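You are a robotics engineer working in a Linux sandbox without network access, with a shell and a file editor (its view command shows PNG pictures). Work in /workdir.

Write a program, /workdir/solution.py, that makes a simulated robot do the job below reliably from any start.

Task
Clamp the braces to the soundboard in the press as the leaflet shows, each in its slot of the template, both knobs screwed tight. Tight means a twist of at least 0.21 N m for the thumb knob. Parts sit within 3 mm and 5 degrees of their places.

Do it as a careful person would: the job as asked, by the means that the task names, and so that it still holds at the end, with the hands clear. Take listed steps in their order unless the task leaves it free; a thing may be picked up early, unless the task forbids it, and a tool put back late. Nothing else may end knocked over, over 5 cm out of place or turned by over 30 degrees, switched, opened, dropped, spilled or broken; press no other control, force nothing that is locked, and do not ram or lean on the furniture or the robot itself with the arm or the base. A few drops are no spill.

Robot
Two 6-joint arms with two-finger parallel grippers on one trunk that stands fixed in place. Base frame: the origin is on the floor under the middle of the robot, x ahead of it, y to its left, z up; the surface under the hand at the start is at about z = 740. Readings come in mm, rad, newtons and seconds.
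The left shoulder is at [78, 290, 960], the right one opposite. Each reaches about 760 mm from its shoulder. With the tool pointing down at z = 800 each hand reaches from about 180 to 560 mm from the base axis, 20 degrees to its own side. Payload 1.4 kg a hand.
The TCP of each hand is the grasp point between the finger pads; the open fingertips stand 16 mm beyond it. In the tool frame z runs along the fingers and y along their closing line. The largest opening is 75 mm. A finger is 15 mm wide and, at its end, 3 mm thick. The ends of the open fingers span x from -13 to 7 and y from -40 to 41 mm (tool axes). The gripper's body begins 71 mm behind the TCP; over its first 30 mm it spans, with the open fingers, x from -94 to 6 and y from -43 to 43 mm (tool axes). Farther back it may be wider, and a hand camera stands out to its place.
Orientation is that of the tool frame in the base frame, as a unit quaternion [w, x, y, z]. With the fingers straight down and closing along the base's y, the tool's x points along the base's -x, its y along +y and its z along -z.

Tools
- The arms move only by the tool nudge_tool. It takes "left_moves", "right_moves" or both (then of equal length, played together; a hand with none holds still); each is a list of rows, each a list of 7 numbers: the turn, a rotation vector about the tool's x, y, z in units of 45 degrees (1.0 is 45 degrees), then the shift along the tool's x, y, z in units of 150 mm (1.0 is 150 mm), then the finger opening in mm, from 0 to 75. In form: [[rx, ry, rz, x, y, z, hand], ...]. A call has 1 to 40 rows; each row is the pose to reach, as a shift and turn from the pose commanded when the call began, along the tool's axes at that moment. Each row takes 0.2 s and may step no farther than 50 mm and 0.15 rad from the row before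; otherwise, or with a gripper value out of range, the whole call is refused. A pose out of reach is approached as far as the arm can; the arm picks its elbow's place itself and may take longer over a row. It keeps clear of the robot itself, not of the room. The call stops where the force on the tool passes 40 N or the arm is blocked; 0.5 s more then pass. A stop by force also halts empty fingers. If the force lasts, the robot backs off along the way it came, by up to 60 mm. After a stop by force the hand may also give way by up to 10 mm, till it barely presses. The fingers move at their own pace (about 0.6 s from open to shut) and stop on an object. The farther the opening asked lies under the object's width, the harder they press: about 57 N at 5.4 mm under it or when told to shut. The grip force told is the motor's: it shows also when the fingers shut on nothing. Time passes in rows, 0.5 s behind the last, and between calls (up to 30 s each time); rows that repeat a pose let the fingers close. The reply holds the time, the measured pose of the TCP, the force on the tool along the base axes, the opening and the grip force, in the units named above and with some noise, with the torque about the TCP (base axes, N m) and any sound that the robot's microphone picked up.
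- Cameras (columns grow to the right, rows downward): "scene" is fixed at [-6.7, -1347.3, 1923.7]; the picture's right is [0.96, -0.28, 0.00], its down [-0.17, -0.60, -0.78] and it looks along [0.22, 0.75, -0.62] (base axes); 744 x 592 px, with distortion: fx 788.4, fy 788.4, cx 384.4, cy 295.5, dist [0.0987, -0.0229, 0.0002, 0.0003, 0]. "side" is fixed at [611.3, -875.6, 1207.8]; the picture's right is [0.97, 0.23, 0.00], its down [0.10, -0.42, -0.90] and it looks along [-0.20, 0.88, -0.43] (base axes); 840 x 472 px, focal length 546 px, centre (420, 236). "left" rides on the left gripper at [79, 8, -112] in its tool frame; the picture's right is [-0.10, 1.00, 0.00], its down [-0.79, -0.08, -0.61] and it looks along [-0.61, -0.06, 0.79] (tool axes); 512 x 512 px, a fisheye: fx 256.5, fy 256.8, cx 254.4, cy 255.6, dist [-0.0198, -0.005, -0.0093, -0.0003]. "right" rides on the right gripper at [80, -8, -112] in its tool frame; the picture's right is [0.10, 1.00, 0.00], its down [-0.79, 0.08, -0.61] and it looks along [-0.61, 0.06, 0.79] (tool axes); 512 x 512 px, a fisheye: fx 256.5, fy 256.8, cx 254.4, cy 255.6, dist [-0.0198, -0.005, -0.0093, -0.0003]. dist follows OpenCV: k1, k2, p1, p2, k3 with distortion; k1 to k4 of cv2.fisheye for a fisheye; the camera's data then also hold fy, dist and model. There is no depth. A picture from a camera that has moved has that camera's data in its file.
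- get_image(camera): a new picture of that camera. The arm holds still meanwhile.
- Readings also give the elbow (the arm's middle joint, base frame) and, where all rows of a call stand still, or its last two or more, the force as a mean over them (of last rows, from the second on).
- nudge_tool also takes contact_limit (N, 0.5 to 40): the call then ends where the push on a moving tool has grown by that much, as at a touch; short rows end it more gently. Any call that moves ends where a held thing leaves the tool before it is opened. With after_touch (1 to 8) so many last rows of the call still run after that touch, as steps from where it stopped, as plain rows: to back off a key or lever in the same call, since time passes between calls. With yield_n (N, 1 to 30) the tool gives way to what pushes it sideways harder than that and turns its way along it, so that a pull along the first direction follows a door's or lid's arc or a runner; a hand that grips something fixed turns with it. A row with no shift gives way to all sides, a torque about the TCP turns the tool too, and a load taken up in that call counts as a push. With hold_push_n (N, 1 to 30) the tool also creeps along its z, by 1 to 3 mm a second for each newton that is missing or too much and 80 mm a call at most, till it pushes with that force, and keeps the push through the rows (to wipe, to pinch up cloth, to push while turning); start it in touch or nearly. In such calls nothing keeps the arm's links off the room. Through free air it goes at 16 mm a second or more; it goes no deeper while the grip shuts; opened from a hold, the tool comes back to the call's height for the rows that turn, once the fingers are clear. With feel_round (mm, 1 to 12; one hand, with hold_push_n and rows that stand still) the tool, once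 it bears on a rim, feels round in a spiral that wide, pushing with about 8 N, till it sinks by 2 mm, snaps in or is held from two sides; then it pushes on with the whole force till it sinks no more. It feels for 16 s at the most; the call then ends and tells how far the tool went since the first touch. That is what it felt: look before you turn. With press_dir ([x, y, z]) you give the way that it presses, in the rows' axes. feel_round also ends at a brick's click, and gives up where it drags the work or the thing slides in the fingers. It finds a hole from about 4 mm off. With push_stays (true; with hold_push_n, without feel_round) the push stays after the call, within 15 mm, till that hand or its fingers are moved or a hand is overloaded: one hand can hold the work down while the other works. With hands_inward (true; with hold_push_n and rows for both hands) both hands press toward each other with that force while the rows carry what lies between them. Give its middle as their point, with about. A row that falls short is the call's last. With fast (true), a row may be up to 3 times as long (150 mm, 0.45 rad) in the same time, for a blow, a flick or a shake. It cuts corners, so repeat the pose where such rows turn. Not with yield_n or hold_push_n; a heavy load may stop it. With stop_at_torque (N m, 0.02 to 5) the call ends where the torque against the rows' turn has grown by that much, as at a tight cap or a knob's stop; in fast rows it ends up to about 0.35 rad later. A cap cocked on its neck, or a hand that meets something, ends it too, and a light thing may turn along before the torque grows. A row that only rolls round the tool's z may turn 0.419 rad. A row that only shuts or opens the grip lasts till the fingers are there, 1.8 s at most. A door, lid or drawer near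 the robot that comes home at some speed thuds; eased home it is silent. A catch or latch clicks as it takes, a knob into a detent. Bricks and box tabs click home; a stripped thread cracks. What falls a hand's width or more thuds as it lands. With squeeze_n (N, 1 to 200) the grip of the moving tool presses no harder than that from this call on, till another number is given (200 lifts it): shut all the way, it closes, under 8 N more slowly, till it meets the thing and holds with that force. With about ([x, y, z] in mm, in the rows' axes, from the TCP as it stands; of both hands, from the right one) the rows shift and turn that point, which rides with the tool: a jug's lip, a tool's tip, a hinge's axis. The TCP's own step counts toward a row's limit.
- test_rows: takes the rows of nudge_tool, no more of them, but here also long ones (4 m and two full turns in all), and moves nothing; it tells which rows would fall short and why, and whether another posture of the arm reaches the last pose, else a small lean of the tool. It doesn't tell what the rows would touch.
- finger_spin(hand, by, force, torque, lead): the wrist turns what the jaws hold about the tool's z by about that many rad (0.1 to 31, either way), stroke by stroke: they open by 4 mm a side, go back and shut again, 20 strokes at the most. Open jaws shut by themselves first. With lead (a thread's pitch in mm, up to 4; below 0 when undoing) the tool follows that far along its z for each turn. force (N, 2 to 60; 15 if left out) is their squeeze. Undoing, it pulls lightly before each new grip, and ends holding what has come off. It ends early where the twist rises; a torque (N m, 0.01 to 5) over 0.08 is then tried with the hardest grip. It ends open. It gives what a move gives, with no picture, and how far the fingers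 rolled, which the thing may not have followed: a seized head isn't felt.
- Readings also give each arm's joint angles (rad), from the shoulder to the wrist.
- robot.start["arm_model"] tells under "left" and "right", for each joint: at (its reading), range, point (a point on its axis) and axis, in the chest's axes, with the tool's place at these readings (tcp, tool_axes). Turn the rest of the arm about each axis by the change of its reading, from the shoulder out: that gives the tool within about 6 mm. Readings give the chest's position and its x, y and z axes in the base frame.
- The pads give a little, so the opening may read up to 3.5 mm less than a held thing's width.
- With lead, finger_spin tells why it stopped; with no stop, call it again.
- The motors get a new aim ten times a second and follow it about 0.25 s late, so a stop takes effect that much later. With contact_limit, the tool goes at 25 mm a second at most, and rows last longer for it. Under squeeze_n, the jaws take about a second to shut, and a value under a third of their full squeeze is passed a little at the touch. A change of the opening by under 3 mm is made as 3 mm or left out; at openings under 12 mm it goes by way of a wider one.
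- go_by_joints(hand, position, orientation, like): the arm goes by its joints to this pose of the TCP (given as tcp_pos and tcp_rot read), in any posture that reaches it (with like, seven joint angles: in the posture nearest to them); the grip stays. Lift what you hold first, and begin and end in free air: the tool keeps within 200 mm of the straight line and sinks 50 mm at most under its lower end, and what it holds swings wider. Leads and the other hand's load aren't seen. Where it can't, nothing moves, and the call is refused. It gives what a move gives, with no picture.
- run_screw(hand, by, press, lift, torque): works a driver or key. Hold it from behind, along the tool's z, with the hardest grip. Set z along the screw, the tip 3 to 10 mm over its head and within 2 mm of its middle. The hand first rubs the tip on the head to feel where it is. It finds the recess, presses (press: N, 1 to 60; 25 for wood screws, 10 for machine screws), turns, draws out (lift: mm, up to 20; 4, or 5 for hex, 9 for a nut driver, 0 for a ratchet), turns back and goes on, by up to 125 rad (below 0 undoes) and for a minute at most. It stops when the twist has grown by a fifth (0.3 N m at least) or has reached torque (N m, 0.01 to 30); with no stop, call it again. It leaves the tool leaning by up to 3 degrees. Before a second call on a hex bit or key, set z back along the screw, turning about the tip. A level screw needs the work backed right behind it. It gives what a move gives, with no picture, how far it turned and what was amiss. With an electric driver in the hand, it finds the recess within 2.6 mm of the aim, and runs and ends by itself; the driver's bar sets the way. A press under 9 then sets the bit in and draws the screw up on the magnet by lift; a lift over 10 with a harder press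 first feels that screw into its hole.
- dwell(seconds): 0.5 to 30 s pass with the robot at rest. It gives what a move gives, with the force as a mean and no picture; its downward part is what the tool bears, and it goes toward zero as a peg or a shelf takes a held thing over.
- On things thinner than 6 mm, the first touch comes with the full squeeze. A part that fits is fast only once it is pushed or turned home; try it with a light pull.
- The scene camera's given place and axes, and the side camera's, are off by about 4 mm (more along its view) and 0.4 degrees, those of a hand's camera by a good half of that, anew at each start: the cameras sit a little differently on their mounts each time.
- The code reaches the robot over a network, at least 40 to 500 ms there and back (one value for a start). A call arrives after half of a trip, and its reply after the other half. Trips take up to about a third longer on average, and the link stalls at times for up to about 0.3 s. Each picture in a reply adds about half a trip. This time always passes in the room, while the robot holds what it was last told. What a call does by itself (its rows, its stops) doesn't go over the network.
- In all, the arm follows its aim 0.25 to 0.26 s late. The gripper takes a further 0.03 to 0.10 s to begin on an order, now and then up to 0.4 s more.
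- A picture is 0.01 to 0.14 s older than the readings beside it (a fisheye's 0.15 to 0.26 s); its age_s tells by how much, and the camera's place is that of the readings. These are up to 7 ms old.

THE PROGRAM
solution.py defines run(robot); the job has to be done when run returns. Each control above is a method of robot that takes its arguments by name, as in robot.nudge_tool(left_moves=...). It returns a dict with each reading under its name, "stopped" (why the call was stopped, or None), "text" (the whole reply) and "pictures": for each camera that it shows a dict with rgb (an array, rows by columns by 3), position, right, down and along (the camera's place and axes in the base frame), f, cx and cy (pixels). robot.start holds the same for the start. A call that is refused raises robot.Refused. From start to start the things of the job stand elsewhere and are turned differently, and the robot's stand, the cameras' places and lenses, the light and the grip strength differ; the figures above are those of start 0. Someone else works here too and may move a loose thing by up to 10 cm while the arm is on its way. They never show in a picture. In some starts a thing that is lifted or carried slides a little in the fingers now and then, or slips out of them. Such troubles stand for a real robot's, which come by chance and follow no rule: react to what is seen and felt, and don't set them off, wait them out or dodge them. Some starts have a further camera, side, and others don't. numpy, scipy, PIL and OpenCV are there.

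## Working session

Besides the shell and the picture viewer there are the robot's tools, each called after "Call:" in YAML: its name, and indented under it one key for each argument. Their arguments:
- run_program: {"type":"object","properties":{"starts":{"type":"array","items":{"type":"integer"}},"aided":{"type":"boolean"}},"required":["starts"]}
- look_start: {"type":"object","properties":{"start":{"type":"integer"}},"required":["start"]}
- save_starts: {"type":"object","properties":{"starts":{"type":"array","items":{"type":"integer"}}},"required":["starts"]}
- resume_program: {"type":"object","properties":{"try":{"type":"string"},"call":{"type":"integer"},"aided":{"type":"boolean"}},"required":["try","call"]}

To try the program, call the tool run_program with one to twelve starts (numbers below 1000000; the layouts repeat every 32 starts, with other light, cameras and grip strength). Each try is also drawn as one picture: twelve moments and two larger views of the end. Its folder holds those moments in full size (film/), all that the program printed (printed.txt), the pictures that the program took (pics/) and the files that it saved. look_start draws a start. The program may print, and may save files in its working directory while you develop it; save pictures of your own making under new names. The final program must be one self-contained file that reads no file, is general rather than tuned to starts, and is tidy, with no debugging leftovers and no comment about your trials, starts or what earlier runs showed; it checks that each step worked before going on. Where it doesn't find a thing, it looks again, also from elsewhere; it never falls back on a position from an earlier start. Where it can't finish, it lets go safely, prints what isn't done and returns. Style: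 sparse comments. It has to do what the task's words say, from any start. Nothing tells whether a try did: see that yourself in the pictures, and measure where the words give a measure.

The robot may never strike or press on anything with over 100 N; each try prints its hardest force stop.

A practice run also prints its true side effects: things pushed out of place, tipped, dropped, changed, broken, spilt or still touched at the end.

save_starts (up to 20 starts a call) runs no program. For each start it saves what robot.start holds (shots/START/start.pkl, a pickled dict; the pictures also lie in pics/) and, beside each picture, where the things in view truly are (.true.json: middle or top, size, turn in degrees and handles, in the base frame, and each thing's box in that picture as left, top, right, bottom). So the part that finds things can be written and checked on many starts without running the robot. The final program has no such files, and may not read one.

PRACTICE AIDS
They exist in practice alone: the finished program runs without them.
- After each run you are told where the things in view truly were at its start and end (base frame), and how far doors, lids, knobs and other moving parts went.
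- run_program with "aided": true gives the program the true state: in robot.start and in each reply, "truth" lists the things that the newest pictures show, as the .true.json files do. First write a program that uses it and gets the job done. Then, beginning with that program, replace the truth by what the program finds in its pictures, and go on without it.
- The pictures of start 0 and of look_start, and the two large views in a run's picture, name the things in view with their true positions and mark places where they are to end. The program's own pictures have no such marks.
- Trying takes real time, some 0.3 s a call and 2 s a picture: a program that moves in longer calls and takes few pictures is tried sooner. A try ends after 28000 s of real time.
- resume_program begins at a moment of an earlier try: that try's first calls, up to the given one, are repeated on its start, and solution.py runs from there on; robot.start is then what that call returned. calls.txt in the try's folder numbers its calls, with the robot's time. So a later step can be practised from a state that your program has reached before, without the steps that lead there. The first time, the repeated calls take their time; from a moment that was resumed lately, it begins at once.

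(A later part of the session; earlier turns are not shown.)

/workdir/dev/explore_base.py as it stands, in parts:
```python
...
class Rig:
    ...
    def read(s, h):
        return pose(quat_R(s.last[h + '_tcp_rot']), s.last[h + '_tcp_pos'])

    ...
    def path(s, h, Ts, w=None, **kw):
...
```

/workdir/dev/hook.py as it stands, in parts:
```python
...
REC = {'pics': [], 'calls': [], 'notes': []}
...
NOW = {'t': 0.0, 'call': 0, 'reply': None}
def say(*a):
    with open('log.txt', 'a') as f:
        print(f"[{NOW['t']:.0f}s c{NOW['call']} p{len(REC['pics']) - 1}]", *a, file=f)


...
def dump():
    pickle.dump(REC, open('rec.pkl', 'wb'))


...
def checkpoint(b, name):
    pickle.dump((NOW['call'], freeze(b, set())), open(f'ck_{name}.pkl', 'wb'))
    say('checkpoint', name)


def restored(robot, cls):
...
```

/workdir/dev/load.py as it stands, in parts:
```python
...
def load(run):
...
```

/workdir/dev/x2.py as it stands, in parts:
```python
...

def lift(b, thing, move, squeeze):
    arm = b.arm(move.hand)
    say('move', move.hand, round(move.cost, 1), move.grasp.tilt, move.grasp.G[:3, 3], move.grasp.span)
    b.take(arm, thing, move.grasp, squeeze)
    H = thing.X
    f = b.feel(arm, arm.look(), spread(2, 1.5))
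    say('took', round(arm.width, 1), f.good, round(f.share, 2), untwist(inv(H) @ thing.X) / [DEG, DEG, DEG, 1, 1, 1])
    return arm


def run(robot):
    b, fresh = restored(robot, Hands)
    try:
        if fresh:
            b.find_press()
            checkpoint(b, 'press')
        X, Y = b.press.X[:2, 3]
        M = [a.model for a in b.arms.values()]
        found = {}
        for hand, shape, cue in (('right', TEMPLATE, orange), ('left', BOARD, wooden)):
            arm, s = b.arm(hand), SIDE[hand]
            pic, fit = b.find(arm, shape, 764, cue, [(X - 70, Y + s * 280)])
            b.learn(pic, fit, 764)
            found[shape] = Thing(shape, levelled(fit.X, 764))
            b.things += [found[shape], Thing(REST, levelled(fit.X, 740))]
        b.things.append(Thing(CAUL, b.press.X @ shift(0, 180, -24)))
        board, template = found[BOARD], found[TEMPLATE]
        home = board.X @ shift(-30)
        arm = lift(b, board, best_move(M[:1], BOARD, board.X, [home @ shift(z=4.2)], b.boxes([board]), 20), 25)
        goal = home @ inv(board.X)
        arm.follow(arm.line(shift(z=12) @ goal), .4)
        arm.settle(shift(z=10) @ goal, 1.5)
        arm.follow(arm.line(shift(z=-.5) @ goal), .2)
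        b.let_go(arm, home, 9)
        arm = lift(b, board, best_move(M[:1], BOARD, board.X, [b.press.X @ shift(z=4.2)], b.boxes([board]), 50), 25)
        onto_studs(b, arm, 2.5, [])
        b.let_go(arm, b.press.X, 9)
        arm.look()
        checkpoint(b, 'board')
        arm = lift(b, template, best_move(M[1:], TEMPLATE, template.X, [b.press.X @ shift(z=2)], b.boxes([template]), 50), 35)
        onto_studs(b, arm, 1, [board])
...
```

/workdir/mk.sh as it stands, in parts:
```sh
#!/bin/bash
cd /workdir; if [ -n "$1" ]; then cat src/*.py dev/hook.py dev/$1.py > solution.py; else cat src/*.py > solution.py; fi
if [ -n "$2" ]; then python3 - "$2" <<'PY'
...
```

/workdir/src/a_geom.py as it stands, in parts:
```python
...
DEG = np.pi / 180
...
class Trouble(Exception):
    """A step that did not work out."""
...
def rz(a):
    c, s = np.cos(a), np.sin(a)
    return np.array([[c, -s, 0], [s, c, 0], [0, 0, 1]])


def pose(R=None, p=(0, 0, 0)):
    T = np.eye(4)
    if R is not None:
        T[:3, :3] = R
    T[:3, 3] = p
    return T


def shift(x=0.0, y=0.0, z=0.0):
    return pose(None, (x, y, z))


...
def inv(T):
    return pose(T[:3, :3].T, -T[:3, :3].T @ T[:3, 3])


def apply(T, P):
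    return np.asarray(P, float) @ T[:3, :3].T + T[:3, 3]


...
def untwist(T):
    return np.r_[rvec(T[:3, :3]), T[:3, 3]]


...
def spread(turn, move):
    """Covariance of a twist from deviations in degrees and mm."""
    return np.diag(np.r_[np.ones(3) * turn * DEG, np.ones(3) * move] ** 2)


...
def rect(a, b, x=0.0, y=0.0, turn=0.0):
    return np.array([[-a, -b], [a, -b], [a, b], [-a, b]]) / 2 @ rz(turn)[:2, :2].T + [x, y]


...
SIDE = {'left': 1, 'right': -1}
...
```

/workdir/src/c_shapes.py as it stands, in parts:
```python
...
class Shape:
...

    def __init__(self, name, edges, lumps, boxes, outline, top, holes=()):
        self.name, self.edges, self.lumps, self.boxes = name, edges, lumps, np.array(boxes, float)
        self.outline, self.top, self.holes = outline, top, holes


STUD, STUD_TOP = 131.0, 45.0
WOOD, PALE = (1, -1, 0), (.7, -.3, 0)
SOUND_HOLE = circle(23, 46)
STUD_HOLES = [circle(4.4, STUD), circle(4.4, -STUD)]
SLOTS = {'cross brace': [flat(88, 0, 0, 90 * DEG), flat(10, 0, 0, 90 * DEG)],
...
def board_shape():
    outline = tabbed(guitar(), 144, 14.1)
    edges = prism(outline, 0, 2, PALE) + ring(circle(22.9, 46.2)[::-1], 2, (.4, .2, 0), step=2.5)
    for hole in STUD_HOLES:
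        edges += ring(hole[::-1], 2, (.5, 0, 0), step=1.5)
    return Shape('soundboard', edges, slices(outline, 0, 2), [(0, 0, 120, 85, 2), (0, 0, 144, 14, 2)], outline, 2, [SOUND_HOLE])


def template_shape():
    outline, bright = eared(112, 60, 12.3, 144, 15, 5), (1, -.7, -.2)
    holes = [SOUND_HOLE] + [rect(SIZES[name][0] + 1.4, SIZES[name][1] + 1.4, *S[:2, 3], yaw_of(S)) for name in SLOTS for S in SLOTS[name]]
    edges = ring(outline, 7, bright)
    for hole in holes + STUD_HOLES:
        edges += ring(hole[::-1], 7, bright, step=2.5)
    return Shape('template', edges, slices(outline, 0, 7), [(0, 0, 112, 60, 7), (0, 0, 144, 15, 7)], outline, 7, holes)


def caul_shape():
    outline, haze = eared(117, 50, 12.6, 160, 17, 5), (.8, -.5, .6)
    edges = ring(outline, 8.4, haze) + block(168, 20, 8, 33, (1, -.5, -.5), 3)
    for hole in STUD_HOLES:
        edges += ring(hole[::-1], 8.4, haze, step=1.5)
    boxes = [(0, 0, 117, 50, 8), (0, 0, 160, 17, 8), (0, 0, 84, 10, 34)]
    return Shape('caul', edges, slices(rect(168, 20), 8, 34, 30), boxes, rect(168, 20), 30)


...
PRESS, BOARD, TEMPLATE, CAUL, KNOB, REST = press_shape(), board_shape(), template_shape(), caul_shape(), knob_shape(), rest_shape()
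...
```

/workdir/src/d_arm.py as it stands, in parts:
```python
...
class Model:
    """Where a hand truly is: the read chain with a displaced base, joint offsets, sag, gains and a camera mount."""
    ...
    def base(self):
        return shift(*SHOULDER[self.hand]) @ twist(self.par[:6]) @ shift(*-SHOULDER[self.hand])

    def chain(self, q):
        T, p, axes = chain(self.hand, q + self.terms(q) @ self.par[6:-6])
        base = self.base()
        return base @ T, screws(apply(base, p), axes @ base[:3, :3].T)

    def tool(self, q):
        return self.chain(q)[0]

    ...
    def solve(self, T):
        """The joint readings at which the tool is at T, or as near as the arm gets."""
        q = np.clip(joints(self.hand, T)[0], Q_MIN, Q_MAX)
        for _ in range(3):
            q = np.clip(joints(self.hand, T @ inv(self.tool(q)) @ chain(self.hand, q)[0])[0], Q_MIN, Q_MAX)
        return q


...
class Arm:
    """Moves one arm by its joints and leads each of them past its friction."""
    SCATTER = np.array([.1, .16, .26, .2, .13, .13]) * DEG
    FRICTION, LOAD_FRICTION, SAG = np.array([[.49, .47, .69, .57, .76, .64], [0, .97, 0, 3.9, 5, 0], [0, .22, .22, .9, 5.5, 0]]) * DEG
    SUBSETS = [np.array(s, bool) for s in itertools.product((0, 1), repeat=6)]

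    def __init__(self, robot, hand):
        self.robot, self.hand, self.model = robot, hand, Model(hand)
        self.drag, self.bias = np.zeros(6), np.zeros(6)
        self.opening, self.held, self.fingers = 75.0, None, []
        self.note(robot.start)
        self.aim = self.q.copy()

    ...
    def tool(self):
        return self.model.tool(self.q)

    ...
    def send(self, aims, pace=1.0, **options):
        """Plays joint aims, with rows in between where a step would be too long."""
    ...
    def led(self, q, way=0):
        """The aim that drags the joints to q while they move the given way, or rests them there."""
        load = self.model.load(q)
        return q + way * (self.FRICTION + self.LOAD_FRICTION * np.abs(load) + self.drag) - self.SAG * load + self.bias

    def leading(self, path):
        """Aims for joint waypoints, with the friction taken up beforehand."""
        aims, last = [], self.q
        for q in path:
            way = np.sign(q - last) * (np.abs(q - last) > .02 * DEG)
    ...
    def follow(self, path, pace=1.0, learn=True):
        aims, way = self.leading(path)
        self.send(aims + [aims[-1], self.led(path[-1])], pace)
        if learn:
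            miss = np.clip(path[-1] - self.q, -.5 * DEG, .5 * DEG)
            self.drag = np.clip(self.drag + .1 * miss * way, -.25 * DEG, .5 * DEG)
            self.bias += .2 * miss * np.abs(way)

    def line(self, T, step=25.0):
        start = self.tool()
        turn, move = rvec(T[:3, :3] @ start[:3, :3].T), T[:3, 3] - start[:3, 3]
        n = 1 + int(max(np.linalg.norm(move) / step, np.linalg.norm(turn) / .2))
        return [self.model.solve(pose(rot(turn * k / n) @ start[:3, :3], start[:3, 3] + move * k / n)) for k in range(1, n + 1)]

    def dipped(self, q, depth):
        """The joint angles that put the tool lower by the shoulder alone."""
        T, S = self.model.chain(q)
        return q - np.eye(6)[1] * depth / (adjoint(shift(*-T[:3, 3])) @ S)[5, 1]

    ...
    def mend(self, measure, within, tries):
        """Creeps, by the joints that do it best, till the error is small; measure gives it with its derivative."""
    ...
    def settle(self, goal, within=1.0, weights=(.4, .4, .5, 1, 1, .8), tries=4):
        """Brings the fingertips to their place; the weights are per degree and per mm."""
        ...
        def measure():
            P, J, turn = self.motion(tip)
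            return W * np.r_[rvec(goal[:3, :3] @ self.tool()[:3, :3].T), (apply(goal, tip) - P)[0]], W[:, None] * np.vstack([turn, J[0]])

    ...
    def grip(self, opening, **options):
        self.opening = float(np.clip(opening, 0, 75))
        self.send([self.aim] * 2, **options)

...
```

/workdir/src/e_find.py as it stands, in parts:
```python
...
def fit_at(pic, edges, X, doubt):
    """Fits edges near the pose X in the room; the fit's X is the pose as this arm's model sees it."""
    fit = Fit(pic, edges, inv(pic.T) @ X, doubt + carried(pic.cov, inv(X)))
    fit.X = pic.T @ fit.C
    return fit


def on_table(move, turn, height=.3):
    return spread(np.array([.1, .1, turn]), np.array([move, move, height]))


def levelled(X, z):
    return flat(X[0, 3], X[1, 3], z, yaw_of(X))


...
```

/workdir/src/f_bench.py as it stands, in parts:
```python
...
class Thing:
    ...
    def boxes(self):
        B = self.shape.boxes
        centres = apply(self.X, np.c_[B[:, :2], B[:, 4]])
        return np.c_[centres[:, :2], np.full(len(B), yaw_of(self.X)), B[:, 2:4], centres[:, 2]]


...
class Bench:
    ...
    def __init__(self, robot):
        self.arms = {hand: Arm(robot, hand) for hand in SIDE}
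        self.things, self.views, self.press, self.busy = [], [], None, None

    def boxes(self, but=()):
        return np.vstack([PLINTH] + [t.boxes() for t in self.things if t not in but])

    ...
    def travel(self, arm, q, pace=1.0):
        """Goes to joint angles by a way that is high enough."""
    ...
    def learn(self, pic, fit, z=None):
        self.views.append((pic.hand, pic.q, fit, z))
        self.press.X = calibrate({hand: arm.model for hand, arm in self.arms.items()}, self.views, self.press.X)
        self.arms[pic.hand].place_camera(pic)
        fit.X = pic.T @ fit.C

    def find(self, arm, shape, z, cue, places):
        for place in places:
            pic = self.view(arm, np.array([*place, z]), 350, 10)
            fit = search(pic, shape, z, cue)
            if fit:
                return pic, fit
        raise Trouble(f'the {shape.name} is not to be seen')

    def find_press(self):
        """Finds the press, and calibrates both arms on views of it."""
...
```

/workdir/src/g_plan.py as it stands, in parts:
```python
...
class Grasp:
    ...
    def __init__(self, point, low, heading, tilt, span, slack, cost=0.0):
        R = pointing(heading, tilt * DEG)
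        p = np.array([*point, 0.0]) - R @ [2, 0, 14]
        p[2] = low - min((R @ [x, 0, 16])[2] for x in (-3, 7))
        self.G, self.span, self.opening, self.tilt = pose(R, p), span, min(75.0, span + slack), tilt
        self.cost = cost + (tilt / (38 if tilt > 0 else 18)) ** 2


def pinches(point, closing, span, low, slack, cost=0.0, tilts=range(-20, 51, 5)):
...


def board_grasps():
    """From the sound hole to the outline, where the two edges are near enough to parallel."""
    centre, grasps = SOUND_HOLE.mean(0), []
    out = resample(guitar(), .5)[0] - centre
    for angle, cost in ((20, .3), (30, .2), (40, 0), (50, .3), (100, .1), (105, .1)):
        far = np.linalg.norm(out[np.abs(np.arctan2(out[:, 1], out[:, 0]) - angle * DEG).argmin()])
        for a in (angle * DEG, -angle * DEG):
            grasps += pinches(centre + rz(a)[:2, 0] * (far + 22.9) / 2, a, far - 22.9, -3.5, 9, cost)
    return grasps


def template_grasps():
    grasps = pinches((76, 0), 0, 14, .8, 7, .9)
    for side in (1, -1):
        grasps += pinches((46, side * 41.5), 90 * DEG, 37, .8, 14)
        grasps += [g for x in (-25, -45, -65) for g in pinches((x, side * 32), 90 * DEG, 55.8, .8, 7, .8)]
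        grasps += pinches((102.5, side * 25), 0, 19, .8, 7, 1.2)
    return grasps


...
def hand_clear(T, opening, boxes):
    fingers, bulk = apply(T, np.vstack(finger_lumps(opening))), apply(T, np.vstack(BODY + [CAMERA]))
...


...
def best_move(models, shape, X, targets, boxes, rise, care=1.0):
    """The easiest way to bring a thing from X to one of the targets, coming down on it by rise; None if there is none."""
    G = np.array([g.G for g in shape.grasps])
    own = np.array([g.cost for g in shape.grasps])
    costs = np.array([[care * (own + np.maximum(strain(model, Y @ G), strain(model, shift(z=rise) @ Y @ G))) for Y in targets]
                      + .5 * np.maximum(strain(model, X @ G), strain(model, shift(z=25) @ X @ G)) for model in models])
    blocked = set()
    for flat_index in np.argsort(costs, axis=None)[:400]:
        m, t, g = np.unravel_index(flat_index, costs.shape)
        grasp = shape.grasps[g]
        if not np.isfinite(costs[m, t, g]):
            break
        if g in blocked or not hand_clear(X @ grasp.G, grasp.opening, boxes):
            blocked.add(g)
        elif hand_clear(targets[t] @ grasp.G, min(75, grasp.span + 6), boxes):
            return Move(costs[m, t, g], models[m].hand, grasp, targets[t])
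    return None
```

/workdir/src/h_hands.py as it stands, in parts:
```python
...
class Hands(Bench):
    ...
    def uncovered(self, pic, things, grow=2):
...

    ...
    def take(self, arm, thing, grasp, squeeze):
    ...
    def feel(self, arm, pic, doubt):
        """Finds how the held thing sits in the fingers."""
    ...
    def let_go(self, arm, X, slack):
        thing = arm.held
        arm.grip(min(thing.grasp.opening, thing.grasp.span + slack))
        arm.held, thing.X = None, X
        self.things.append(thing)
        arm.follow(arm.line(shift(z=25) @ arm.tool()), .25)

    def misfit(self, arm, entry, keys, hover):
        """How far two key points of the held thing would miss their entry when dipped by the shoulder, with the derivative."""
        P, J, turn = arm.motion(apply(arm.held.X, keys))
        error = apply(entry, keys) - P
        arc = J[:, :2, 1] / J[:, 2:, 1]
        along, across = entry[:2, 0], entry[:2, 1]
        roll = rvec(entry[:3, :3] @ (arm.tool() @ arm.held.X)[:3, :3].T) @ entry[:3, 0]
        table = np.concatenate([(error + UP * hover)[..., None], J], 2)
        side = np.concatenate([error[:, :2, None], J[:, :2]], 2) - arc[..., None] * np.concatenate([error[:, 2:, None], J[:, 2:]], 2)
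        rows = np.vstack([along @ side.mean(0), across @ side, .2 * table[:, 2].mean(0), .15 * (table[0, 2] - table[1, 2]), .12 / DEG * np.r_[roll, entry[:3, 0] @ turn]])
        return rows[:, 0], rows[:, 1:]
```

```bash
cd /workdir && cat > t2.py <<'E'
exec(open('dev/load.py').read())
def held_at(R,call,n):
    best=None
    for m in R['pics']:
        if m['fits'] and m['fits'][0]['E']==n and m['width']<60 and abs(m['call']-call)<12 and (best is None or abs(m['call']-call)<best[0]): best=(abs(m['call']-call),m['eye']@m['fits'][0]['C'])
    return best and best[1]
for name,sh in (('template',TEMPLATE),('soundboard',BOARD)):
 for run in ('010_start0','010_start22'):
    R,get=load(run); rows=[[] for j in range(6)]
    for s in R['sends']:
        if s['held']!=name or len(s['aims'])<4 or s['opt'] or abs(s['F'][2])>5: continue
        X=held_at(R,s['call'],len(sh.edges.P))
        if X is None: continue
        m=Model(s['hand']); T,p,ax=chain(s['hand'],s['q']); c=(T@X)[:3,3]; lever=-np.cross(ax,c-p)[:,2]/1000; L=m.load(s['q'])
        for j in range(6):
            lead=s['aims'][-2][j]; way=np.sign(lead-s['aims'][-1][j]); mv=(s['q']-s['q0'])[j]*way/DEG
            if abs(lead-s['aims'][-1][j])>1e-4 and mv>.1: rows[j].append((way,lever[j],L[j],((lead-s['q'][j])-way*(Arm.FRICTION+Arm.LOAD_FRICTION*abs(L))[j]+(Arm.SAG*L)[j])/DEG))
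    print(name,run)
    for j in range(6):
        r=np.array(rows[j]); 
        print('  j',j+1,*[f'way {w}: n {(r[:,0]==w).sum()} lever {np.median(r[r[:,0]==w,1]):.3f} load {np.median(r[r[:,0]==w,2]):.2f} res {np.median(r[r[:,0]==w,3]):.2f} sd {np.std(r[r[:,0]==w,3]):.2f} |' for w in (1,-1) if len(r) and (r[:,0]==w).any()])
E
python3 t2.py
```

```text
template 010_start0
  j 1 way 1: n 1 lever 0.000 load 0.00 res -0.02 sd 0.00 |
  j 2 way 1: n 11 lever 0.550 load 1.11 res -0.43 sd 0.21 | way -1: n 13 lever 0.552 load 1.10 res -0.82 sd 0.23 |
  j 3 way -1: n 1 lever 0.268 load 0.39 res -0.38 sd 0.00 |
  j 4 way 1: n 6 lever 0.103 load 0.03 res -0.92 sd 0.28 | way -1: n 20 lever 0.104 load 0.03 res -0.99 sd 0.19 |
  j 5 way 1: n 13 lever 0.063 load 0.01 res -0.42 sd 0.11 | way -1: n 17 lever 0.063 load 0.01 res -0.55 sd 0.13 |
  j 6 way 1: n 4 lever 0.014 load 0.00 res -0.11 sd 0.07 | way -1: n 5 lever 0.014 load 0.00 res -0.06 sd 0.11 |
template 010_start22
  j 1 way 1: n 1 lever 0.000 load 0.00 res -0.13 sd 0.00 | way -1: n 2 lever 0.000 load 0.00 res 0.06 sd 0.01 |
  j 2 way 1: n 13 lever 0.562 load 1.11 res -0.30 sd 0.29 | way -1: n 21 lever 0.563 load 1.10 res -0.62 sd 0.22 |
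  j 3 way -1: n 2 lever 0.329 load 0.44 res -0.58 sd 0.22 |
  j 4 way 1: n 8 lever 0.117 load 0.04 res -0.71 sd 0.17 | way -1: n 36 lever 0.119 load 0.04 res -0.92 sd 0.20 |
  j 5 way 1: n 26 lever 0.072 load 0.01 res -0.57 sd 0.12 | way -1: n 33 lever 0.073 load 0.02 res -0.81 sd 0.11 |
  j 6 way 1: n 13 lever 0.015 load 0.00 res -0.21 sd 0.14 | way -1: n 15 lever 0.015 load 0.00 res -0.03 sd 0.08 |
soundboard 010_start0
  j 1 way -1: n 1 lever 0.000 load 0.00 res 0.03 sd 0.00 |
  j 2 way 1: n 12 lever 0.447 load 0.95 res -0.06 sd 0.30 | way -1: n 8 lever 0.450 load 0.95 res -0.01 sd 0.22 |
  j 3 way 1: n 2 lever 0.147 load 0.38 res -0.06 sd 0.17 | way -1: n 2 lever 0.150 load 0.42 res -0.34 sd 0.03 |
  j 4 way 1: n 2 lever -0.066 load 0.01 res 0.48 sd 0.06 | way -1: n 4 lever 0.001 load 0.01 res -0.20 sd 0.20 |
  j 5 way 1: n 8 lever 0.099 load -0.00 res -0.28 sd 0.09 | way -1: n 15 lever 0.100 load -0.00 res -0.35 sd 0.17 |
  j 6 way 1: n 6 lever -0.010 load 0.00 res -0.06 sd 0.12 | way -1: n 4 lever -0.011 load 0.00 res 0.06 sd 0.02 |
soundboard 010_start22
  j 1 way -1: n 1 lever 0.000 load 0.00 res -0.12 sd 0.00 |
  j 2 way 1: n 10 lever 0.520 load 1.07 res 0.18 sd 0.25 | way -1: n 7 lever 0.523 load 1.07 res -0.15 sd 0.19 |
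  j 3 way 1: n 3 lever 0.187 load 0.44 res 0.39 sd 0.25 | way -1: n 2 lever 0.189 load 0.47 res -0.10 sd 0.24 |
  j 4 way 1: n 2 lever -0.046 load 0.02 res 0.38 sd 0.20 | way -1: n 5 lever -0.029 load 0.02 res -0.40 sd 0.28 |
  j 5 way 1: n 5 lever 0.061 load -0.01 res -0.27 sd 0.05 | way -1: n 7 lever 0.062 load -0.01 res -0.08 sd 0.09 |
  j 6 way 1: n 5 lever -0.025 load 0.00 res 0.06 sd 0.06 | way -1: n 2 lever -0.026 load 0.00 res 0.06 sd 0.00 |
```

```bash
cd /workdir && python3 - <<'E'
s=open('src/d_arm.py').read()
s=s.replace('''    SUBSETS =''','''    GIVE = np.array([0, .56, .85, 4.5, 4.6, 4.5]) * DEG / 1000
    SUBSETS =''')
s=s.replace('''        load = self.model.load(q)
        return q + way * (self.FRICTION + self.LOAD_FRICTION * np.abs(load) + self.drag) - self.SAG * load + self.bias
''','''        load = self.model.load(q)
        aim = q + way * (self.FRICTION + self.LOAD_FRICTION * np.abs(load) + self.drag) - self.SAG * load + self.bias
        if self.held:
            T, points, axes = chain(self.hand, q)
            aim += self.GIVE * self.held.shape.weight * np.cross(axes, (T @ self.held.X)[:3, 3] - points)[:, 2]
        return aim
''')
s=s.replace('''        aims, way = self.leading(path)
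        self.send(aims + [aims[-1], self.led(path[-1])], pace)
        if learn:
            miss = np.clip(path[-1] - self.q, -.5 * DEG, .5 * DEG)
            self.drag = np.clip(self.drag + .1 * miss * way, -.25 * DEG, .5 * DEG)
            self.bias += .2 * miss * np.abs(way)
''','''        start, (aims, way) = self.q, self.leading(path)
        self.send(aims + [aims[-1], self.led(path[-1])], pace)
        if learn:
            stuck = np.abs(self.q - start) < .3 * np.abs(path[-1] - start)
            miss = np.clip(path[-1] - self.q + .15 * DEG * way * stuck, -.5 * DEG, .5 * DEG)
            self.drag = np.clip(self.drag + .12 * miss * way, -.25 * DEG, .6 * DEG)
            self.bias = np.clip(self.bias + .18 * miss * np.abs(way), -DEG, DEG)

    def relax(self):
        """Stops pushing on whatever is in the way."""
        self.send([self.led(self.q)] * 2)
''')
s=s.replace("        self.send([self.aim] * 2, **options)","        self.send([self.led(self.q)] * 2, **options)")
open('src/d_arm.py','w').write(s)

s=open('src/c_shapes.py').read()
s=s.replace("outline, top, holes=()):","outline, top, holes=(), weight=.1):").replace("self.outline, self.top, self.holes = outline, top, holes","self.outline, self.top, self.holes, self.weight = outline, top, holes, weight")
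s=s.replace("outline, 2, [SOUND_HOLE])","outline, 2, [SOUND_HOLE], .5)").replace("outline, 7, holes)","outline, 7, holes, 1.8)").replace("boxes, rect(168, 20), 30)","boxes, rect(168, 20), 30, weight=2.9)")
s=s.replace("STUD, STUD_TOP = 131.0, 45.0","STUD, STUD_TOP, SHANK_TOP = 131.0, 45.0, 22.7")
open('src/c_shapes.py','w').write(s)

s=open('src/g_plan.py').read()
s=s.replace('''        self.cost = cost + (tilt''','''        self.proud = max(0.0, .8 - low)
        self.cost = cost + (tilt''')
s=s.replace("far - 22.9, -3.5, 9, cost)","far - 22.9, -6.5, 9, cost)")
s=s.replace('''    grasps = pinches((76, 0), 0, 14, .8, 7, .9)
    for side in (1, -1):
        grasps += pinches((46, side * 41.5), 90 * DEG, 37, .8, 14)
        grasps += [g for x in (-25, -45, -65) for g in pinches((x, side * 32), 90 * DEG, 55.8, .8, 7, .8)]
        grasps += pinches((102.5, side * 25), 0, 19, .8, 7, 1.2)
''','''    grasps = pinches((76, 0), 0, 14, .8, 7, 1.2)
    for side in (1, -1):
        grasps += pinches((46, side * 41.5), 90 * DEG, 37, .8, 14, .2)
        grasps += [g for x in (-25, -45, -62) for g in pinches((x, side * 32), 90 * DEG, 55.8, -2, 7, .5)]
        grasps += pinches((102.5, side * 25), 0, 19, -2, 7, 1.2)
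''')
s=s.replace("hand_clear(targets[t] @ grasp.G,","hand_clear(shift(z=grasp.proud) @ targets[t] @ grasp.G,")
open('src/g_plan.py','w').write(s)

s=open('src/h_hands.py').read()
s=s.replace('''        thing = arm.held
        arm.grip(min(thing.grasp.opening, thing.grasp.span + slack))
        arm.held, thing.X = None, X
        self.things.append(thing)
''','''        arm.relax()
        thing, arm.held = arm.held, None
        thing.X = X
        self.things.append(thing)
        arm.grip(min(thing.grasp.opening, thing.grasp.span + slack))
''')
s=s.replace('''        return rows[:, 0], rows[:, 1:]
''','''        rows[3:, 0] -= np.clip(rows[3:, 0], -.2, .2)
        return rows[:, 0], rows[:, 1:]

    def over(self, arm, base, doubt=.7):
        """Looks at the held thing and the thing under it; gives the latter's pose."""
        pic = arm.look()
        self.feel(arm, pic, spread(doubt, doubt))
        cover = [t for t in self.stack if t.X[2, 3] + t.shape.top > base.X[2, 3] + base.shape.top + 1]
        return fit_at(self.uncovered(pic, [arm.held] + cover), base.shape.edges, base.X, on_table(.5, .2)).X

    def heights(self, arm, level, keys):
        return apply(inv(level) @ arm.tool() @ arm.held.X, keys)[:, 2]

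    def enter(self, arm, base, mouth, keys, depth):
        """Puts the held thing's key points into their openings, which lie at mouth in the base's frame; gives the base's pose."""
        self.travel(arm, arm.model.solve(base.X @ shift(z=9) @ mouth @ inv(arm.held.X)))
        for trial in [(0, 0), (0, 0), (.5, 0), (0, .5), (-.5, 0), (0, -.5), (0, 0), (.7, .7), (-.7, -.7), (.7, -.7), (-.7, .7)]:
            for look in range(5):
                entry = self.over(arm, base) @ mouth @ shift(*trial)
                if look == 4 or np.linalg.norm(self.misfit(arm, entry, keys, 4)[0]) < .75:
                    break
                arm.mend(lambda: self.misfit(arm, entry, keys, 4), .45, 7)
            arm.follow([arm.dipped(arm.q, self.heights(arm, entry, keys).mean() + depth)], .2, False)
            seen = self.over(arm, base, 1.5)
            heights = self.heights(arm, seen @ mouth, keys)
            if heights.max() < -2:
                return seen
            arm.follow([arm.dipped(arm.q, heights.min() - 4.5)], .2, False)
        raise Trouble(f'the {arm.held.shape.name} does not go into its place')

    def slide_down(self, arm, press, z):
        """Lowers a plate along the studs, working it to and fro where their shanks begin."""
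        def way(*stops):
            return [arm.model.solve(press @ shift(*stop) @ inv(arm.held.X)) for stop in stops]

        for trial in range(5):
            swing = rz((0, .5, -.5, 0, 1.5)[trial])[:2, 0] * (2 + trial / 2)
            arm.follow(arm.line(press @ shift(z=SHANK_TOP + 3) @ inv(arm.held.X), 8), .2, False)
            arm.follow(way(*[(*(swing * s), SHANK_TOP - .9 * k) for k, s in enumerate((.5, 1, 0, -1, 0, 1, 0, -1, 0))]), .2, False)
            press = self.over(arm, self.press, 1.5)
            if self.heights(arm, press, HOLES).max() < SHANK_TOP - 2.3:
                if z < SHANK_TOP - 8:
                    arm.follow(arm.line(press @ shift(z=z) @ inv(arm.held.X), 8), .2, False)
                return
''')
open('src/h_hands.py','w').write(s)
s=open('src/c_shapes.py').read()
s=s.replace("STUD_HOLES = [","HOLES = np.array([(STUD, 0, 0), (-STUD, 0, 0)])\nSTUD_HOLES = [")
open('src/c_shapes.py','w').write(s)
s=open('src/f_bench.py').read()
s=s.replace("self.things, self.views, self.press, self.busy = [], [], None, None","self.things, self.stack, self.views, self.press, self.busy = [], [], [], None, None")
open('src/f_bench.py','w').write(s)

open('dev/hook.py','a').write('''

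def traced(cls, name, after):
    f = getattr(cls, name)

    def g(self, *a, **k):
        c = NOW['call']
        r = f(self, *a, **k)
        after(self, r, NOW['call'] - c, *a, **k)
        return r
    setattr(cls, name, g)


def _heights(self, r, n, arm, level, keys):
    say('   keys', (apply(inv(level) @ arm.tool() @ arm.held.X, keys) - keys).ravel(), 'shares', [round(f['share'], 2) for f in REC['pics'][-1]['fits']])


traced(Hands, 'heights', _heights)
traced(Arm, 'mend', lambda self, r, n, measure, within, tries: within < .6 and say('   mend', n, measure()[0]))
traced(Hands, 'take', lambda self, r, n, arm, thing, grasp, squeeze: say('took', thing.shape.name, arm.hand, 'tilt', grasp.tilt, apply(grasp.G, [2, 0, 14]), 'span', round(grasp.span, 1), 'width', round(arm.width, 1), 'calls', n))
''')
open('dev/x2.py','w').write('''

def lift(b, thing, move, squeeze):
    arm = b.arm(move.hand)
    b.take(arm, thing, move.grasp, squeeze)
    H = thing.X
    f = b.feel(arm, arm.look(), spread(2, 1.5))
    say('felt', f.good, round(f.share, 2), untwist(inv(H) @ thing.X) / [DEG, DEG, DEG, 1, 1, 1])
    return arm


def onto_studs(b, arm, z):
    thing = arm.held
    press = b.enter(arm, b.press, shift(z=STUD_TOP), HOLES, 7)
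    say('entered')
    b.slide_down(arm, press, z + thing.grasp.proud)
    b.heights(arm, b.over(arm, b.press, 1.5), HOLES)
    b.let_go(arm, b.press.X @ shift(z=z), 9)
    b.stack.append(thing)


def run(robot):
    b, fresh = restored(robot, Hands)
    try:
        if fresh:
            b.find_press()
        X, Y = b.press.X[:2, 3]
        M = [a.model for a in b.arms.values()]
        found = {}
        for hand, shape, cue in (('right', TEMPLATE, orange), ('left', BOARD, wooden)):
            arm, s = b.arm(hand), SIDE[hand]
            pic, fit = b.find(arm, shape, 764, cue, [(X - 70, Y + s * 280)])
            b.learn(pic, fit, 764)
            found[shape] = Thing(shape, levelled(fit.X, 764))
            b.things += [found[shape], Thing(REST, levelled(fit.X, 740))]
        b.things.append(Thing(CAUL, b.press.X @ shift(0, 180, -24)))
        board, template = found[BOARD], found[TEMPLATE]
        home = board.X @ shift(-30)
        arm = lift(b, board, best_move(M[:1], BOARD, board.X, [home], b.boxes([board]), 20), 25)
        goal = home @ inv(board.X)
        arm.follow(arm.line(shift(z=12) @ goal), .4)
        arm.settle(shift(z=10) @ goal, 1.5)
        arm.follow(arm.line(shift(z=-.5) @ goal), .2)
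        b.let_go(arm, home, 9)
        arm = lift(b, board, best_move(M[:1], BOARD, board.X, [b.press.X], b.boxes([board]), 50), 25)
        onto_studs(b, arm, 0)
        arm = lift(b, template, best_move(M[1:], TEMPLATE, template.X, [b.press.X @ shift(z=2)], b.boxes([template]), 50), 35)
        onto_studs(b, arm, 2)
        arm.look()
        checkpoint(b, 'template')
    except Exception:
        say(traceback.format_exc()[-900:])
    finally:
        dump()
''')
E
./mk.sh x2
```

```text
1439 solution.py
```

Call:
run_program:
  starts: [0,5,8]

```text
start 0: the program ran to its end; ended at 244 s after 132 calls; force stops 0; side effects: none; picture: runs/011_start0/film.png
truly, at the start (base frame, mm): spruce soundboard middle [378.0, 399.0, 765.0], turned 180.0 degrees; orange template middle [404.0, -168.0, 767.0], turned 180.0 degrees; cross brace middle [244.0, -252.0, 748.0], turned 46.0 degrees; cross brace middle [316.0, -332.0, 752.0], turned 2.0 degrees; tail block middle [695.0, -229.0, 748.0], turned -65.0 degrees; fan brace middle [594.0, -402.0, 748.0], turned -176.0 degrees; fan brace middle [488.0, -389.0, 748.0], turned -176.0 degrees; fan brace middle [611.0, -182.0, 748.0], turned 98.0 degrees; clear caul middle [306.0, 104.0, 757.0], turned -91.0 degrees; thumb knob middle [599.0, 425.0, 748.0], turned -78.0 degrees; thumb knob middle [520.0, 573.0, 748.0], turned 87.0 degrees; press base middle [485.0, 90.0, 774.0], turned -90.0 degrees; brace holder middle [410.0, -309.0, 743.0], turned -88.0 degrees; soundboard rest middle [363.0, 399.0, 752.0], turned -90.0 degrees; template rest middle [389.0, -168.0, 752.0], turned -90.0 degrees
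truly, at the end (base frame, mm): spruce soundboard middle [485.0, 90.0, 765.0], turned -90.0 degrees; orange template middle [486.0, 91.0, 791.0], turned -90.0 degrees; cross brace middle [244.0, -252.0, 748.0], turned 46.0 degrees; cross brace middle [316.0, -332.0, 752.0], turned 2.0 degrees; tail block middle [695.0, -229.0, 748.0], turned -65.0 degrees; fan brace middle [594.0, -402.0, 748.0], turned -176.0 degrees; fan brace middle [488.0, -389.0, 748.0], turned -176.0 degrees; fan brace middle [611.0, -182.0, 748.0], turned 98.0 degrees; clear caul middle [306.0, 104.0, 757.0], turned -91.0 degrees; thumb knob middle [599.0, 425.0, 748.0], turned -78.0 degrees; thumb knob middle [520.0, 573.0, 748.0], turned 87.0 degrees; press base middle [485.0, 90.0, 774.0], turned -90.0 degrees; template rest middle [389.0, -168.0, 752.0], turned -90.0 degrees; soundboard rest middle [363.0, 399.0, 752.0], turned -90.0 degrees; leaflet middle [752.0, 45.0, 873.0], turned -85.0 degrees; brace holder middle [410.0, -309.0, 743.0], turned -88.0 degrees

start 5: the program ran to its end; ended at 276 s after 136 calls; force stops 0; side effects: none; picture: runs/011_start5/film.png
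truly, at the start (base frame, mm): spruce soundboard middle [540.0, 373.0, 765.0], turned 179.0 degrees; orange template middle [464.0, -202.0, 767.0], turned -180.0 degrees; cross brace middle [420.0, -296.0, 748.0], turned 6.0 degrees; cross brace middle [557.0, -489.0, 748.0], turned -129.0 degrees; tail block middle [712.0, -337.0, 748.0], turned 11.0 degrees; fan brace middle [650.0, -159.0, 748.0], turned -88.0 degrees; fan brace middle [549.0, -413.0, 743.0], turned 14.0 degrees; fan brace middle [392.0, -448.0, 748.0], turned 170.0 degrees; clear caul middle [358.0, 38.0, 757.0], turned -94.0 degrees; thumb knob middle [317.0, 381.0, 748.0], turned -120.0 degrees; thumb knob middle [345.0, 264.0, 748.0], turned 141.0 degrees; press base middle [535.0, 40.0, 774.0], turned -90.0 degrees; brace holder middle [454.0, -352.0, 743.0], turned -90.0 degrees; template rest middle [449.0, -201.0, 752.0], turned -90.0 degrees; soundboard rest middle [525.0, 373.0, 752.0], turned -91.0 degrees
truly, at the end (base frame, mm): spruce soundboard middle [535.0, 40.0, 765.0], turned -90.0 degrees; orange template middle [536.0, 40.0, 770.0], turned -90.0 degrees; cross brace middle [420.0, -296.0, 748.0], turned 6.0 degrees; cross brace middle [557.0, -489.0, 748.0], turned -129.0 degrees; tail block middle [712.0, -337.0, 748.0], turned 11.0 degrees; fan brace middle [650.0, -159.0, 748.0], turned -88.0 degrees; fan brace middle [549.0, -413.0, 743.0], turned 14.0 degrees; fan brace middle [392.0, -448.0, 748.0], turned 170.0 degrees; clear caul middle [358.0, 38.0, 757.0], turned -94.0 degrees; thumb knob middle [317.0, 381.0, 748.0], turned -120.0 degrees; thumb knob middle [345.0, 264.0, 748.0], turned 141.0 degrees; press base middle [535.0, 40.0, 774.0], turned -90.0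 degrees; template rest middle [449.0, -201.0, 752.0], turned -90.0 degrees; leaflet middle [799.0, -44.0, 873.0], turned -98.0 degrees; brace holder middle [454.0, -352.0, 743.0], turned -90.0 degrees; soundboard rest middle [525.0, 373.0, 752.0], turned -91.0 degrees

start 8: the program ran to its end; ended at 241 s after 120 calls; force stops 0; side effects: none; picture: runs/011_start8/film.png
truly, at the start (base frame, mm): spruce soundboard middle [503.0, 285.0, 765.0], turned -179.0 degrees; orange template middle [503.0, -283.0, 767.0], turned 179.0 degrees; cross brace middle [335.0, -238.0, 748.0], turned 92.0 degrees; cross brace middle [438.0, -491.0, 748.0], turned -173.0 degrees; tail block middle [654.0, -333.0, 748.0], turned 14.0 degrees; fan brace middle [719.0, -224.0, 748.0], turned -127.0 degrees; fan brace middle [387.0, -458.0, 748.0], turned -177.0 degrees; fan brace middle [738.0, -417.0, 748.0], turned -175.0 degrees; clear caul middle [387.0, -3.0, 757.0], turned -91.0 degrees; thumb knob middle [725.0, 181.0, 748.0], turned -42.0 degrees; thumb knob middle [420.0, 440.0, 748.0], turned 54.0 degrees; soundboard rest middle [488.0, 285.0, 752.0], turned -89.0 degrees; brace holder middle [504.0, -402.0, 743.0], turned -90.0 degrees; template rest middle [488.0, -282.0, 752.0], turned -91.0 degrees
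truly, at the end (base frame, mm): spruce soundboard middle [585.0, -10.0, 765.0], turned -90.0 degrees; orange template middle [586.0, -10.0, 770.0], turned -90.0 degrees; cross brace middle [335.0, -238.0, 748.0], turned 92.0 degrees; cross brace middle [438.0, -491.0, 748.0], turned -173.0 degrees; tail block middle [654.0, -333.0, 748.0], turned 14.0 degrees; fan brace middle [719.0, -224.0, 748.0], turned -127.0 degrees; fan brace middle [387.0, -458.0, 748.0], turned -177.0 degrees; fan brace middle [738.0, -417.0, 748.0], turned -175.0 degrees; clear caul middle [387.0, -3.0, 757.0], turned -91.0 degrees; thumb knob middle [725.0, 181.0, 748.0], turned -42.0 degrees; thumb knob middle [420.0, 440.0, 748.0], turned 54.0 degrees; press base middle [585.0, -10.0, 774.0], turned -90.0 degrees; template rest middle [488.0, -282.0, 752.0], turned -91.0 degrees; leaflet middle [893.0, -69.0, 873.0], turned -86.0 degrees; brace holder middle [504.0, -402.0, 743.0], turned -90.0 degrees; soundboard rest middle [488.0, 285.0, 752.0], turned -89.0 degrees
```

```bash
cd /workdir && cut -c1-150 runs/011_start0/log.txt; for s in 5 8; do echo == $s; grep -v -E "felt" runs/011_start$s/log.txt | cut -c1-130; done
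```

```text
[74s c42 p14] took soundboard left tilt 5 [ 36.11 -36.92  -4.07] span 30.6 width 31.4 calls 8
[74s c43 p15] felt 152 0.95 [ 0.06  0.21 -5.62  2.97  3.63  0.39]
[96s c56 p16] took soundboard left tilt 5 [84.82 32.57 -4.07] span 55.5 width 54.8 calls 8
[96s c57 p17] felt 189 0.95 [ 0.14 -0.02  2.84  3.65 -5.19  0.66]
[104s c61 p18]    mend 2 [ 0.23  0.12 -0.16 -0.14  0.    0.  ]
[106s c63 p19]    mend 1 [ 0.23  0.05 -0.19 -0.05  0.11 -0.01]
[106s c64 p20]    keys [-0.22 -1.54  3.88 -0.22 -1.89  5.7 ] shares [0.89, 0.96]
[108s c66 p21]    keys [ 0.3   0.84 -5.92  0.3   0.04 -5.01] shares [0.86, 0.93]
[108s c66 p21] entered
[116s c69 p22]    keys [-1.16 -0.45 25.57 -1.16 -0.04 24.71] shares [0.86, 0.9]
[125s c72 p23]    keys [-0.45 -0.78 25.49 -0.01 -0.65 10.26] shares [0.9, 0.88]
[134s c75 p24]    keys [ 0.24 -0.64 25.6   0.51 -0.89 13.69] shares [0.91, 0.92]
[142s c78 p25]    keys [ 0.43 -0.44 17.89  0.43 -0.51 17.5 ] shares [0.93, 0.96]
[144s c80 p26]    keys [0.36 0.12 8.04 0.36 0.   7.92] shares [0.93, 0.88]
[168s c93 p27] took template right tilt 25 [-62.    32.     1.93] span 55.8 width 54.5 calls 9
[168s c94 p28] felt 511 0.98 [-0.1   0.13  0.44 -0.82  1.07 -0.42]
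[178s c99 p29]    mend 3 [-0.09 -0.02 -0.05  0.18 -0.02  0.  ]
[186s c105 p30]    mend 5 [ 0.22 -0.   -0.07  0.    0.    0.  ]
[186s c106 p31]    keys [ 0.5  -0.72  3.71  0.5  -1.13  4.17] shares [0.95, 0.92]
[188s c108 p32]    keys [-0.23  0.64 -3.28 -0.22  0.18 -0.9 ] shares [0.97, 0.93]
[191s c110 p33]    keys [ 0.47 -0.74  1.43  0.47 -0.86  2.45] shares [0.95, 0.85]
[193s c112 p34]    keys [ 0.    0.26 -5.28  0.02  0.03 -2.53] shares [0.96, 0.98]
[193s c112 p34] entered
[203s c115 p35]    keys [ 0.6  -0.65 24.14  0.6  -0.94 23.82] shares [0.92, 0.99]
[212s c118 p36]    keys [ 0.62 -1.13 24.25  0.62 -0.75 23.78] shares [0.92, 0.98]
[221s c121 p37]    keys [ 0.58 -1.21 24.4   0.58 -1.01 23.85] shares [0.92, 0.97]
[229s c124 p38]    keys [ 0.59 -1.12 24.12  0.59 -0.87 23.83] shares [0.93, 0.99]
[239s c127 p39]    keys [ 0.56 -1.19 24.19  0.56 -0.94 23.85] shares [0.93, 0.97]
[239s c128 p40]    keys [ 0.56 -1.21 24.16  0.56 -0.95 23.88] shares [0.93, 0.97]
[244s c132 p41] checkpoint template
== 5
[88s c40 p14] took soundboard left tilt 25 [ 36.11 -36.92  -2.57] span 30.6 width 31.4 calls 6
[116s c54 p16] took soundboard left tilt 30 [78.02 38.16 -2.27] span 53.8 width 54.6 calls 7
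[136s c64 p18]    mend 7 [-0.98  0.54  0.65 -0.28 -0.87  0.  ]
[140s c67 p19]    mend 2 [-0.09 -0.03  0.03 -0.31  0.    0.  ]
[148s c72 p20]    mend 4 [-0.51 -0.2   0.06  0.24  0.    0.  ]
[148s c73 p21]    keys [ 0.01 -0.25  2.3   0.01 -0.25  1.42] shares [0.92, 0.97]
[152s c75 p22]    keys [ 0.58 -0.67 -0.62  0.6   2.96 -0.19] shares [0.98, 0.98]
[168s c84 p23]    mend 7 [ 0.35  0.6  -0.15  0.    0.49  0.  ]
[180s c91 p24]    mend 6 [ 0.24  0.22 -0.21  0.    0.12  0.  ]
[180s c92 p25]    keys [-0.36 -1.03  2.76 -0.35 -1.21  4.08] shares [0.96, 0.99]
[183s c94 p26]    keys [ 0.58  1.17 -7.66  0.59  0.66 -8.18] shares [0.86, 0.99]
[183s c94 p26] entered
[194s c97 p27]    keys [-0.85 -0.33 15.75 -0.84  0.58 14.82] shares [0.92, 0.96]
[197s c99 p28]    keys [-0.02  0.37  7.45 -0.02 -0.43  7.57] shares [0.95, 0.97]
[223s c110 p29] took template right tilt 25 [-62.    32.     1.93] span 55.8 width 54.3 calls 7
[244s c120 p31]    mend 7 [-0.1  -0.17  0.02  0.   -0.57  0.  ]
[250s c124 p32]    mend 3 [-0.01  0.22  0.03  0.   -0.4   0.  ]
[250s c125 p33]    keys [ 0.99 -1.    6.44  1.02 -0.63  2.5 ] shares [0.92, 0.97]
[253s c127 p34]    keys [ 0.01  0.43 -8.85  0.02  0.5  -9.94] shares [0.9, 0.99]
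[253s c127 p34] entered
[264s c130 p35]    keys [ 0.39 -0.87 19.24  0.39 -0.69 18.61] shares [0.94, 0.99]
[268s c132 p36]    keys [ 0.47 -0.48  6.13  0.47 -0.67  6.06] shares [0.93, 1.0]
[275s c136 p37] checkpoint template
== 8
[82s c42 p14] took soundboard left tilt 15 [36.11 36.92 -3.27] span 30.6 width 30.9 calls 8
[114s c59 p16] took soundboard left tilt 30 [89.35 25.03 -2.27] span 54.3 width 54.4 calls 10
[124s c64 p18]    mend 2 [-0.38  0.02 -0.05  0.16  0.    0.  ]
[124s c65 p19]    keys [-0.48 -0.12  1.86 -0.48 -0.44  2.38] shares [0.96, 0.94]
[126s c67 p20]    keys [ 0.42  1.16 -6.36  0.42  0.93 -7.15] shares [0.93, 0.95]
[126s c67 p20] entered
[138s c70 p21]    keys [ 0.1   0.39 13.97  0.1   1.03 15.15] shares [0.94, 0.96]
[141s c72 p22]    keys [ 0.1   0.07 10.47  0.1   0.54 11.67] shares [0.95, 0.95]
[165s c83 p23] took template right tilt 35 [-62.    32.     2.51] span 55.8 width 54.4 calls 7
[184s c93 p25]    mend 7 [ 0.35 -0.11  0.15  0.1   0.    0.  ]
[195s c100 p26]    mend 6 [0.36 0.28 0.13 0.   0.02 0.  ]
[197s c102 p27]    mend 1 [0.3  0.13 0.12 0.   0.   0.  ]
[197s c103 p28]    keys [ 0.36 -0.83  4.02  0.36 -1.39  4.98] shares [0.94, 1.0]
[200s c105 p29]    keys [-0.02  0.69 -7.26 -0.01  0.24 -4.89] shares [0.95, 0.99]
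[200s c105 p29] entered
[211s c108 p30]    keys [ 0.32 -0.63 24.23  0.33 -0.46 23.53] shares [0.92, 0.99]
[221s c111 p31]    keys [ 0.35 -0.73 24.08  0.35 -0.39 23.55] shares [0.93, 0.99]
[231s c114 p32]    keys [ 0.04 -0.83 16.22  0.04 -0.25 17.45] shares [0.92, 0.97]
[234s c116 p33]    keys [ 0.13  0.26  4.4   0.13 -0.19  5.31] shares [0.85, 0.94]
[240s c120 p34] checkpoint template
```

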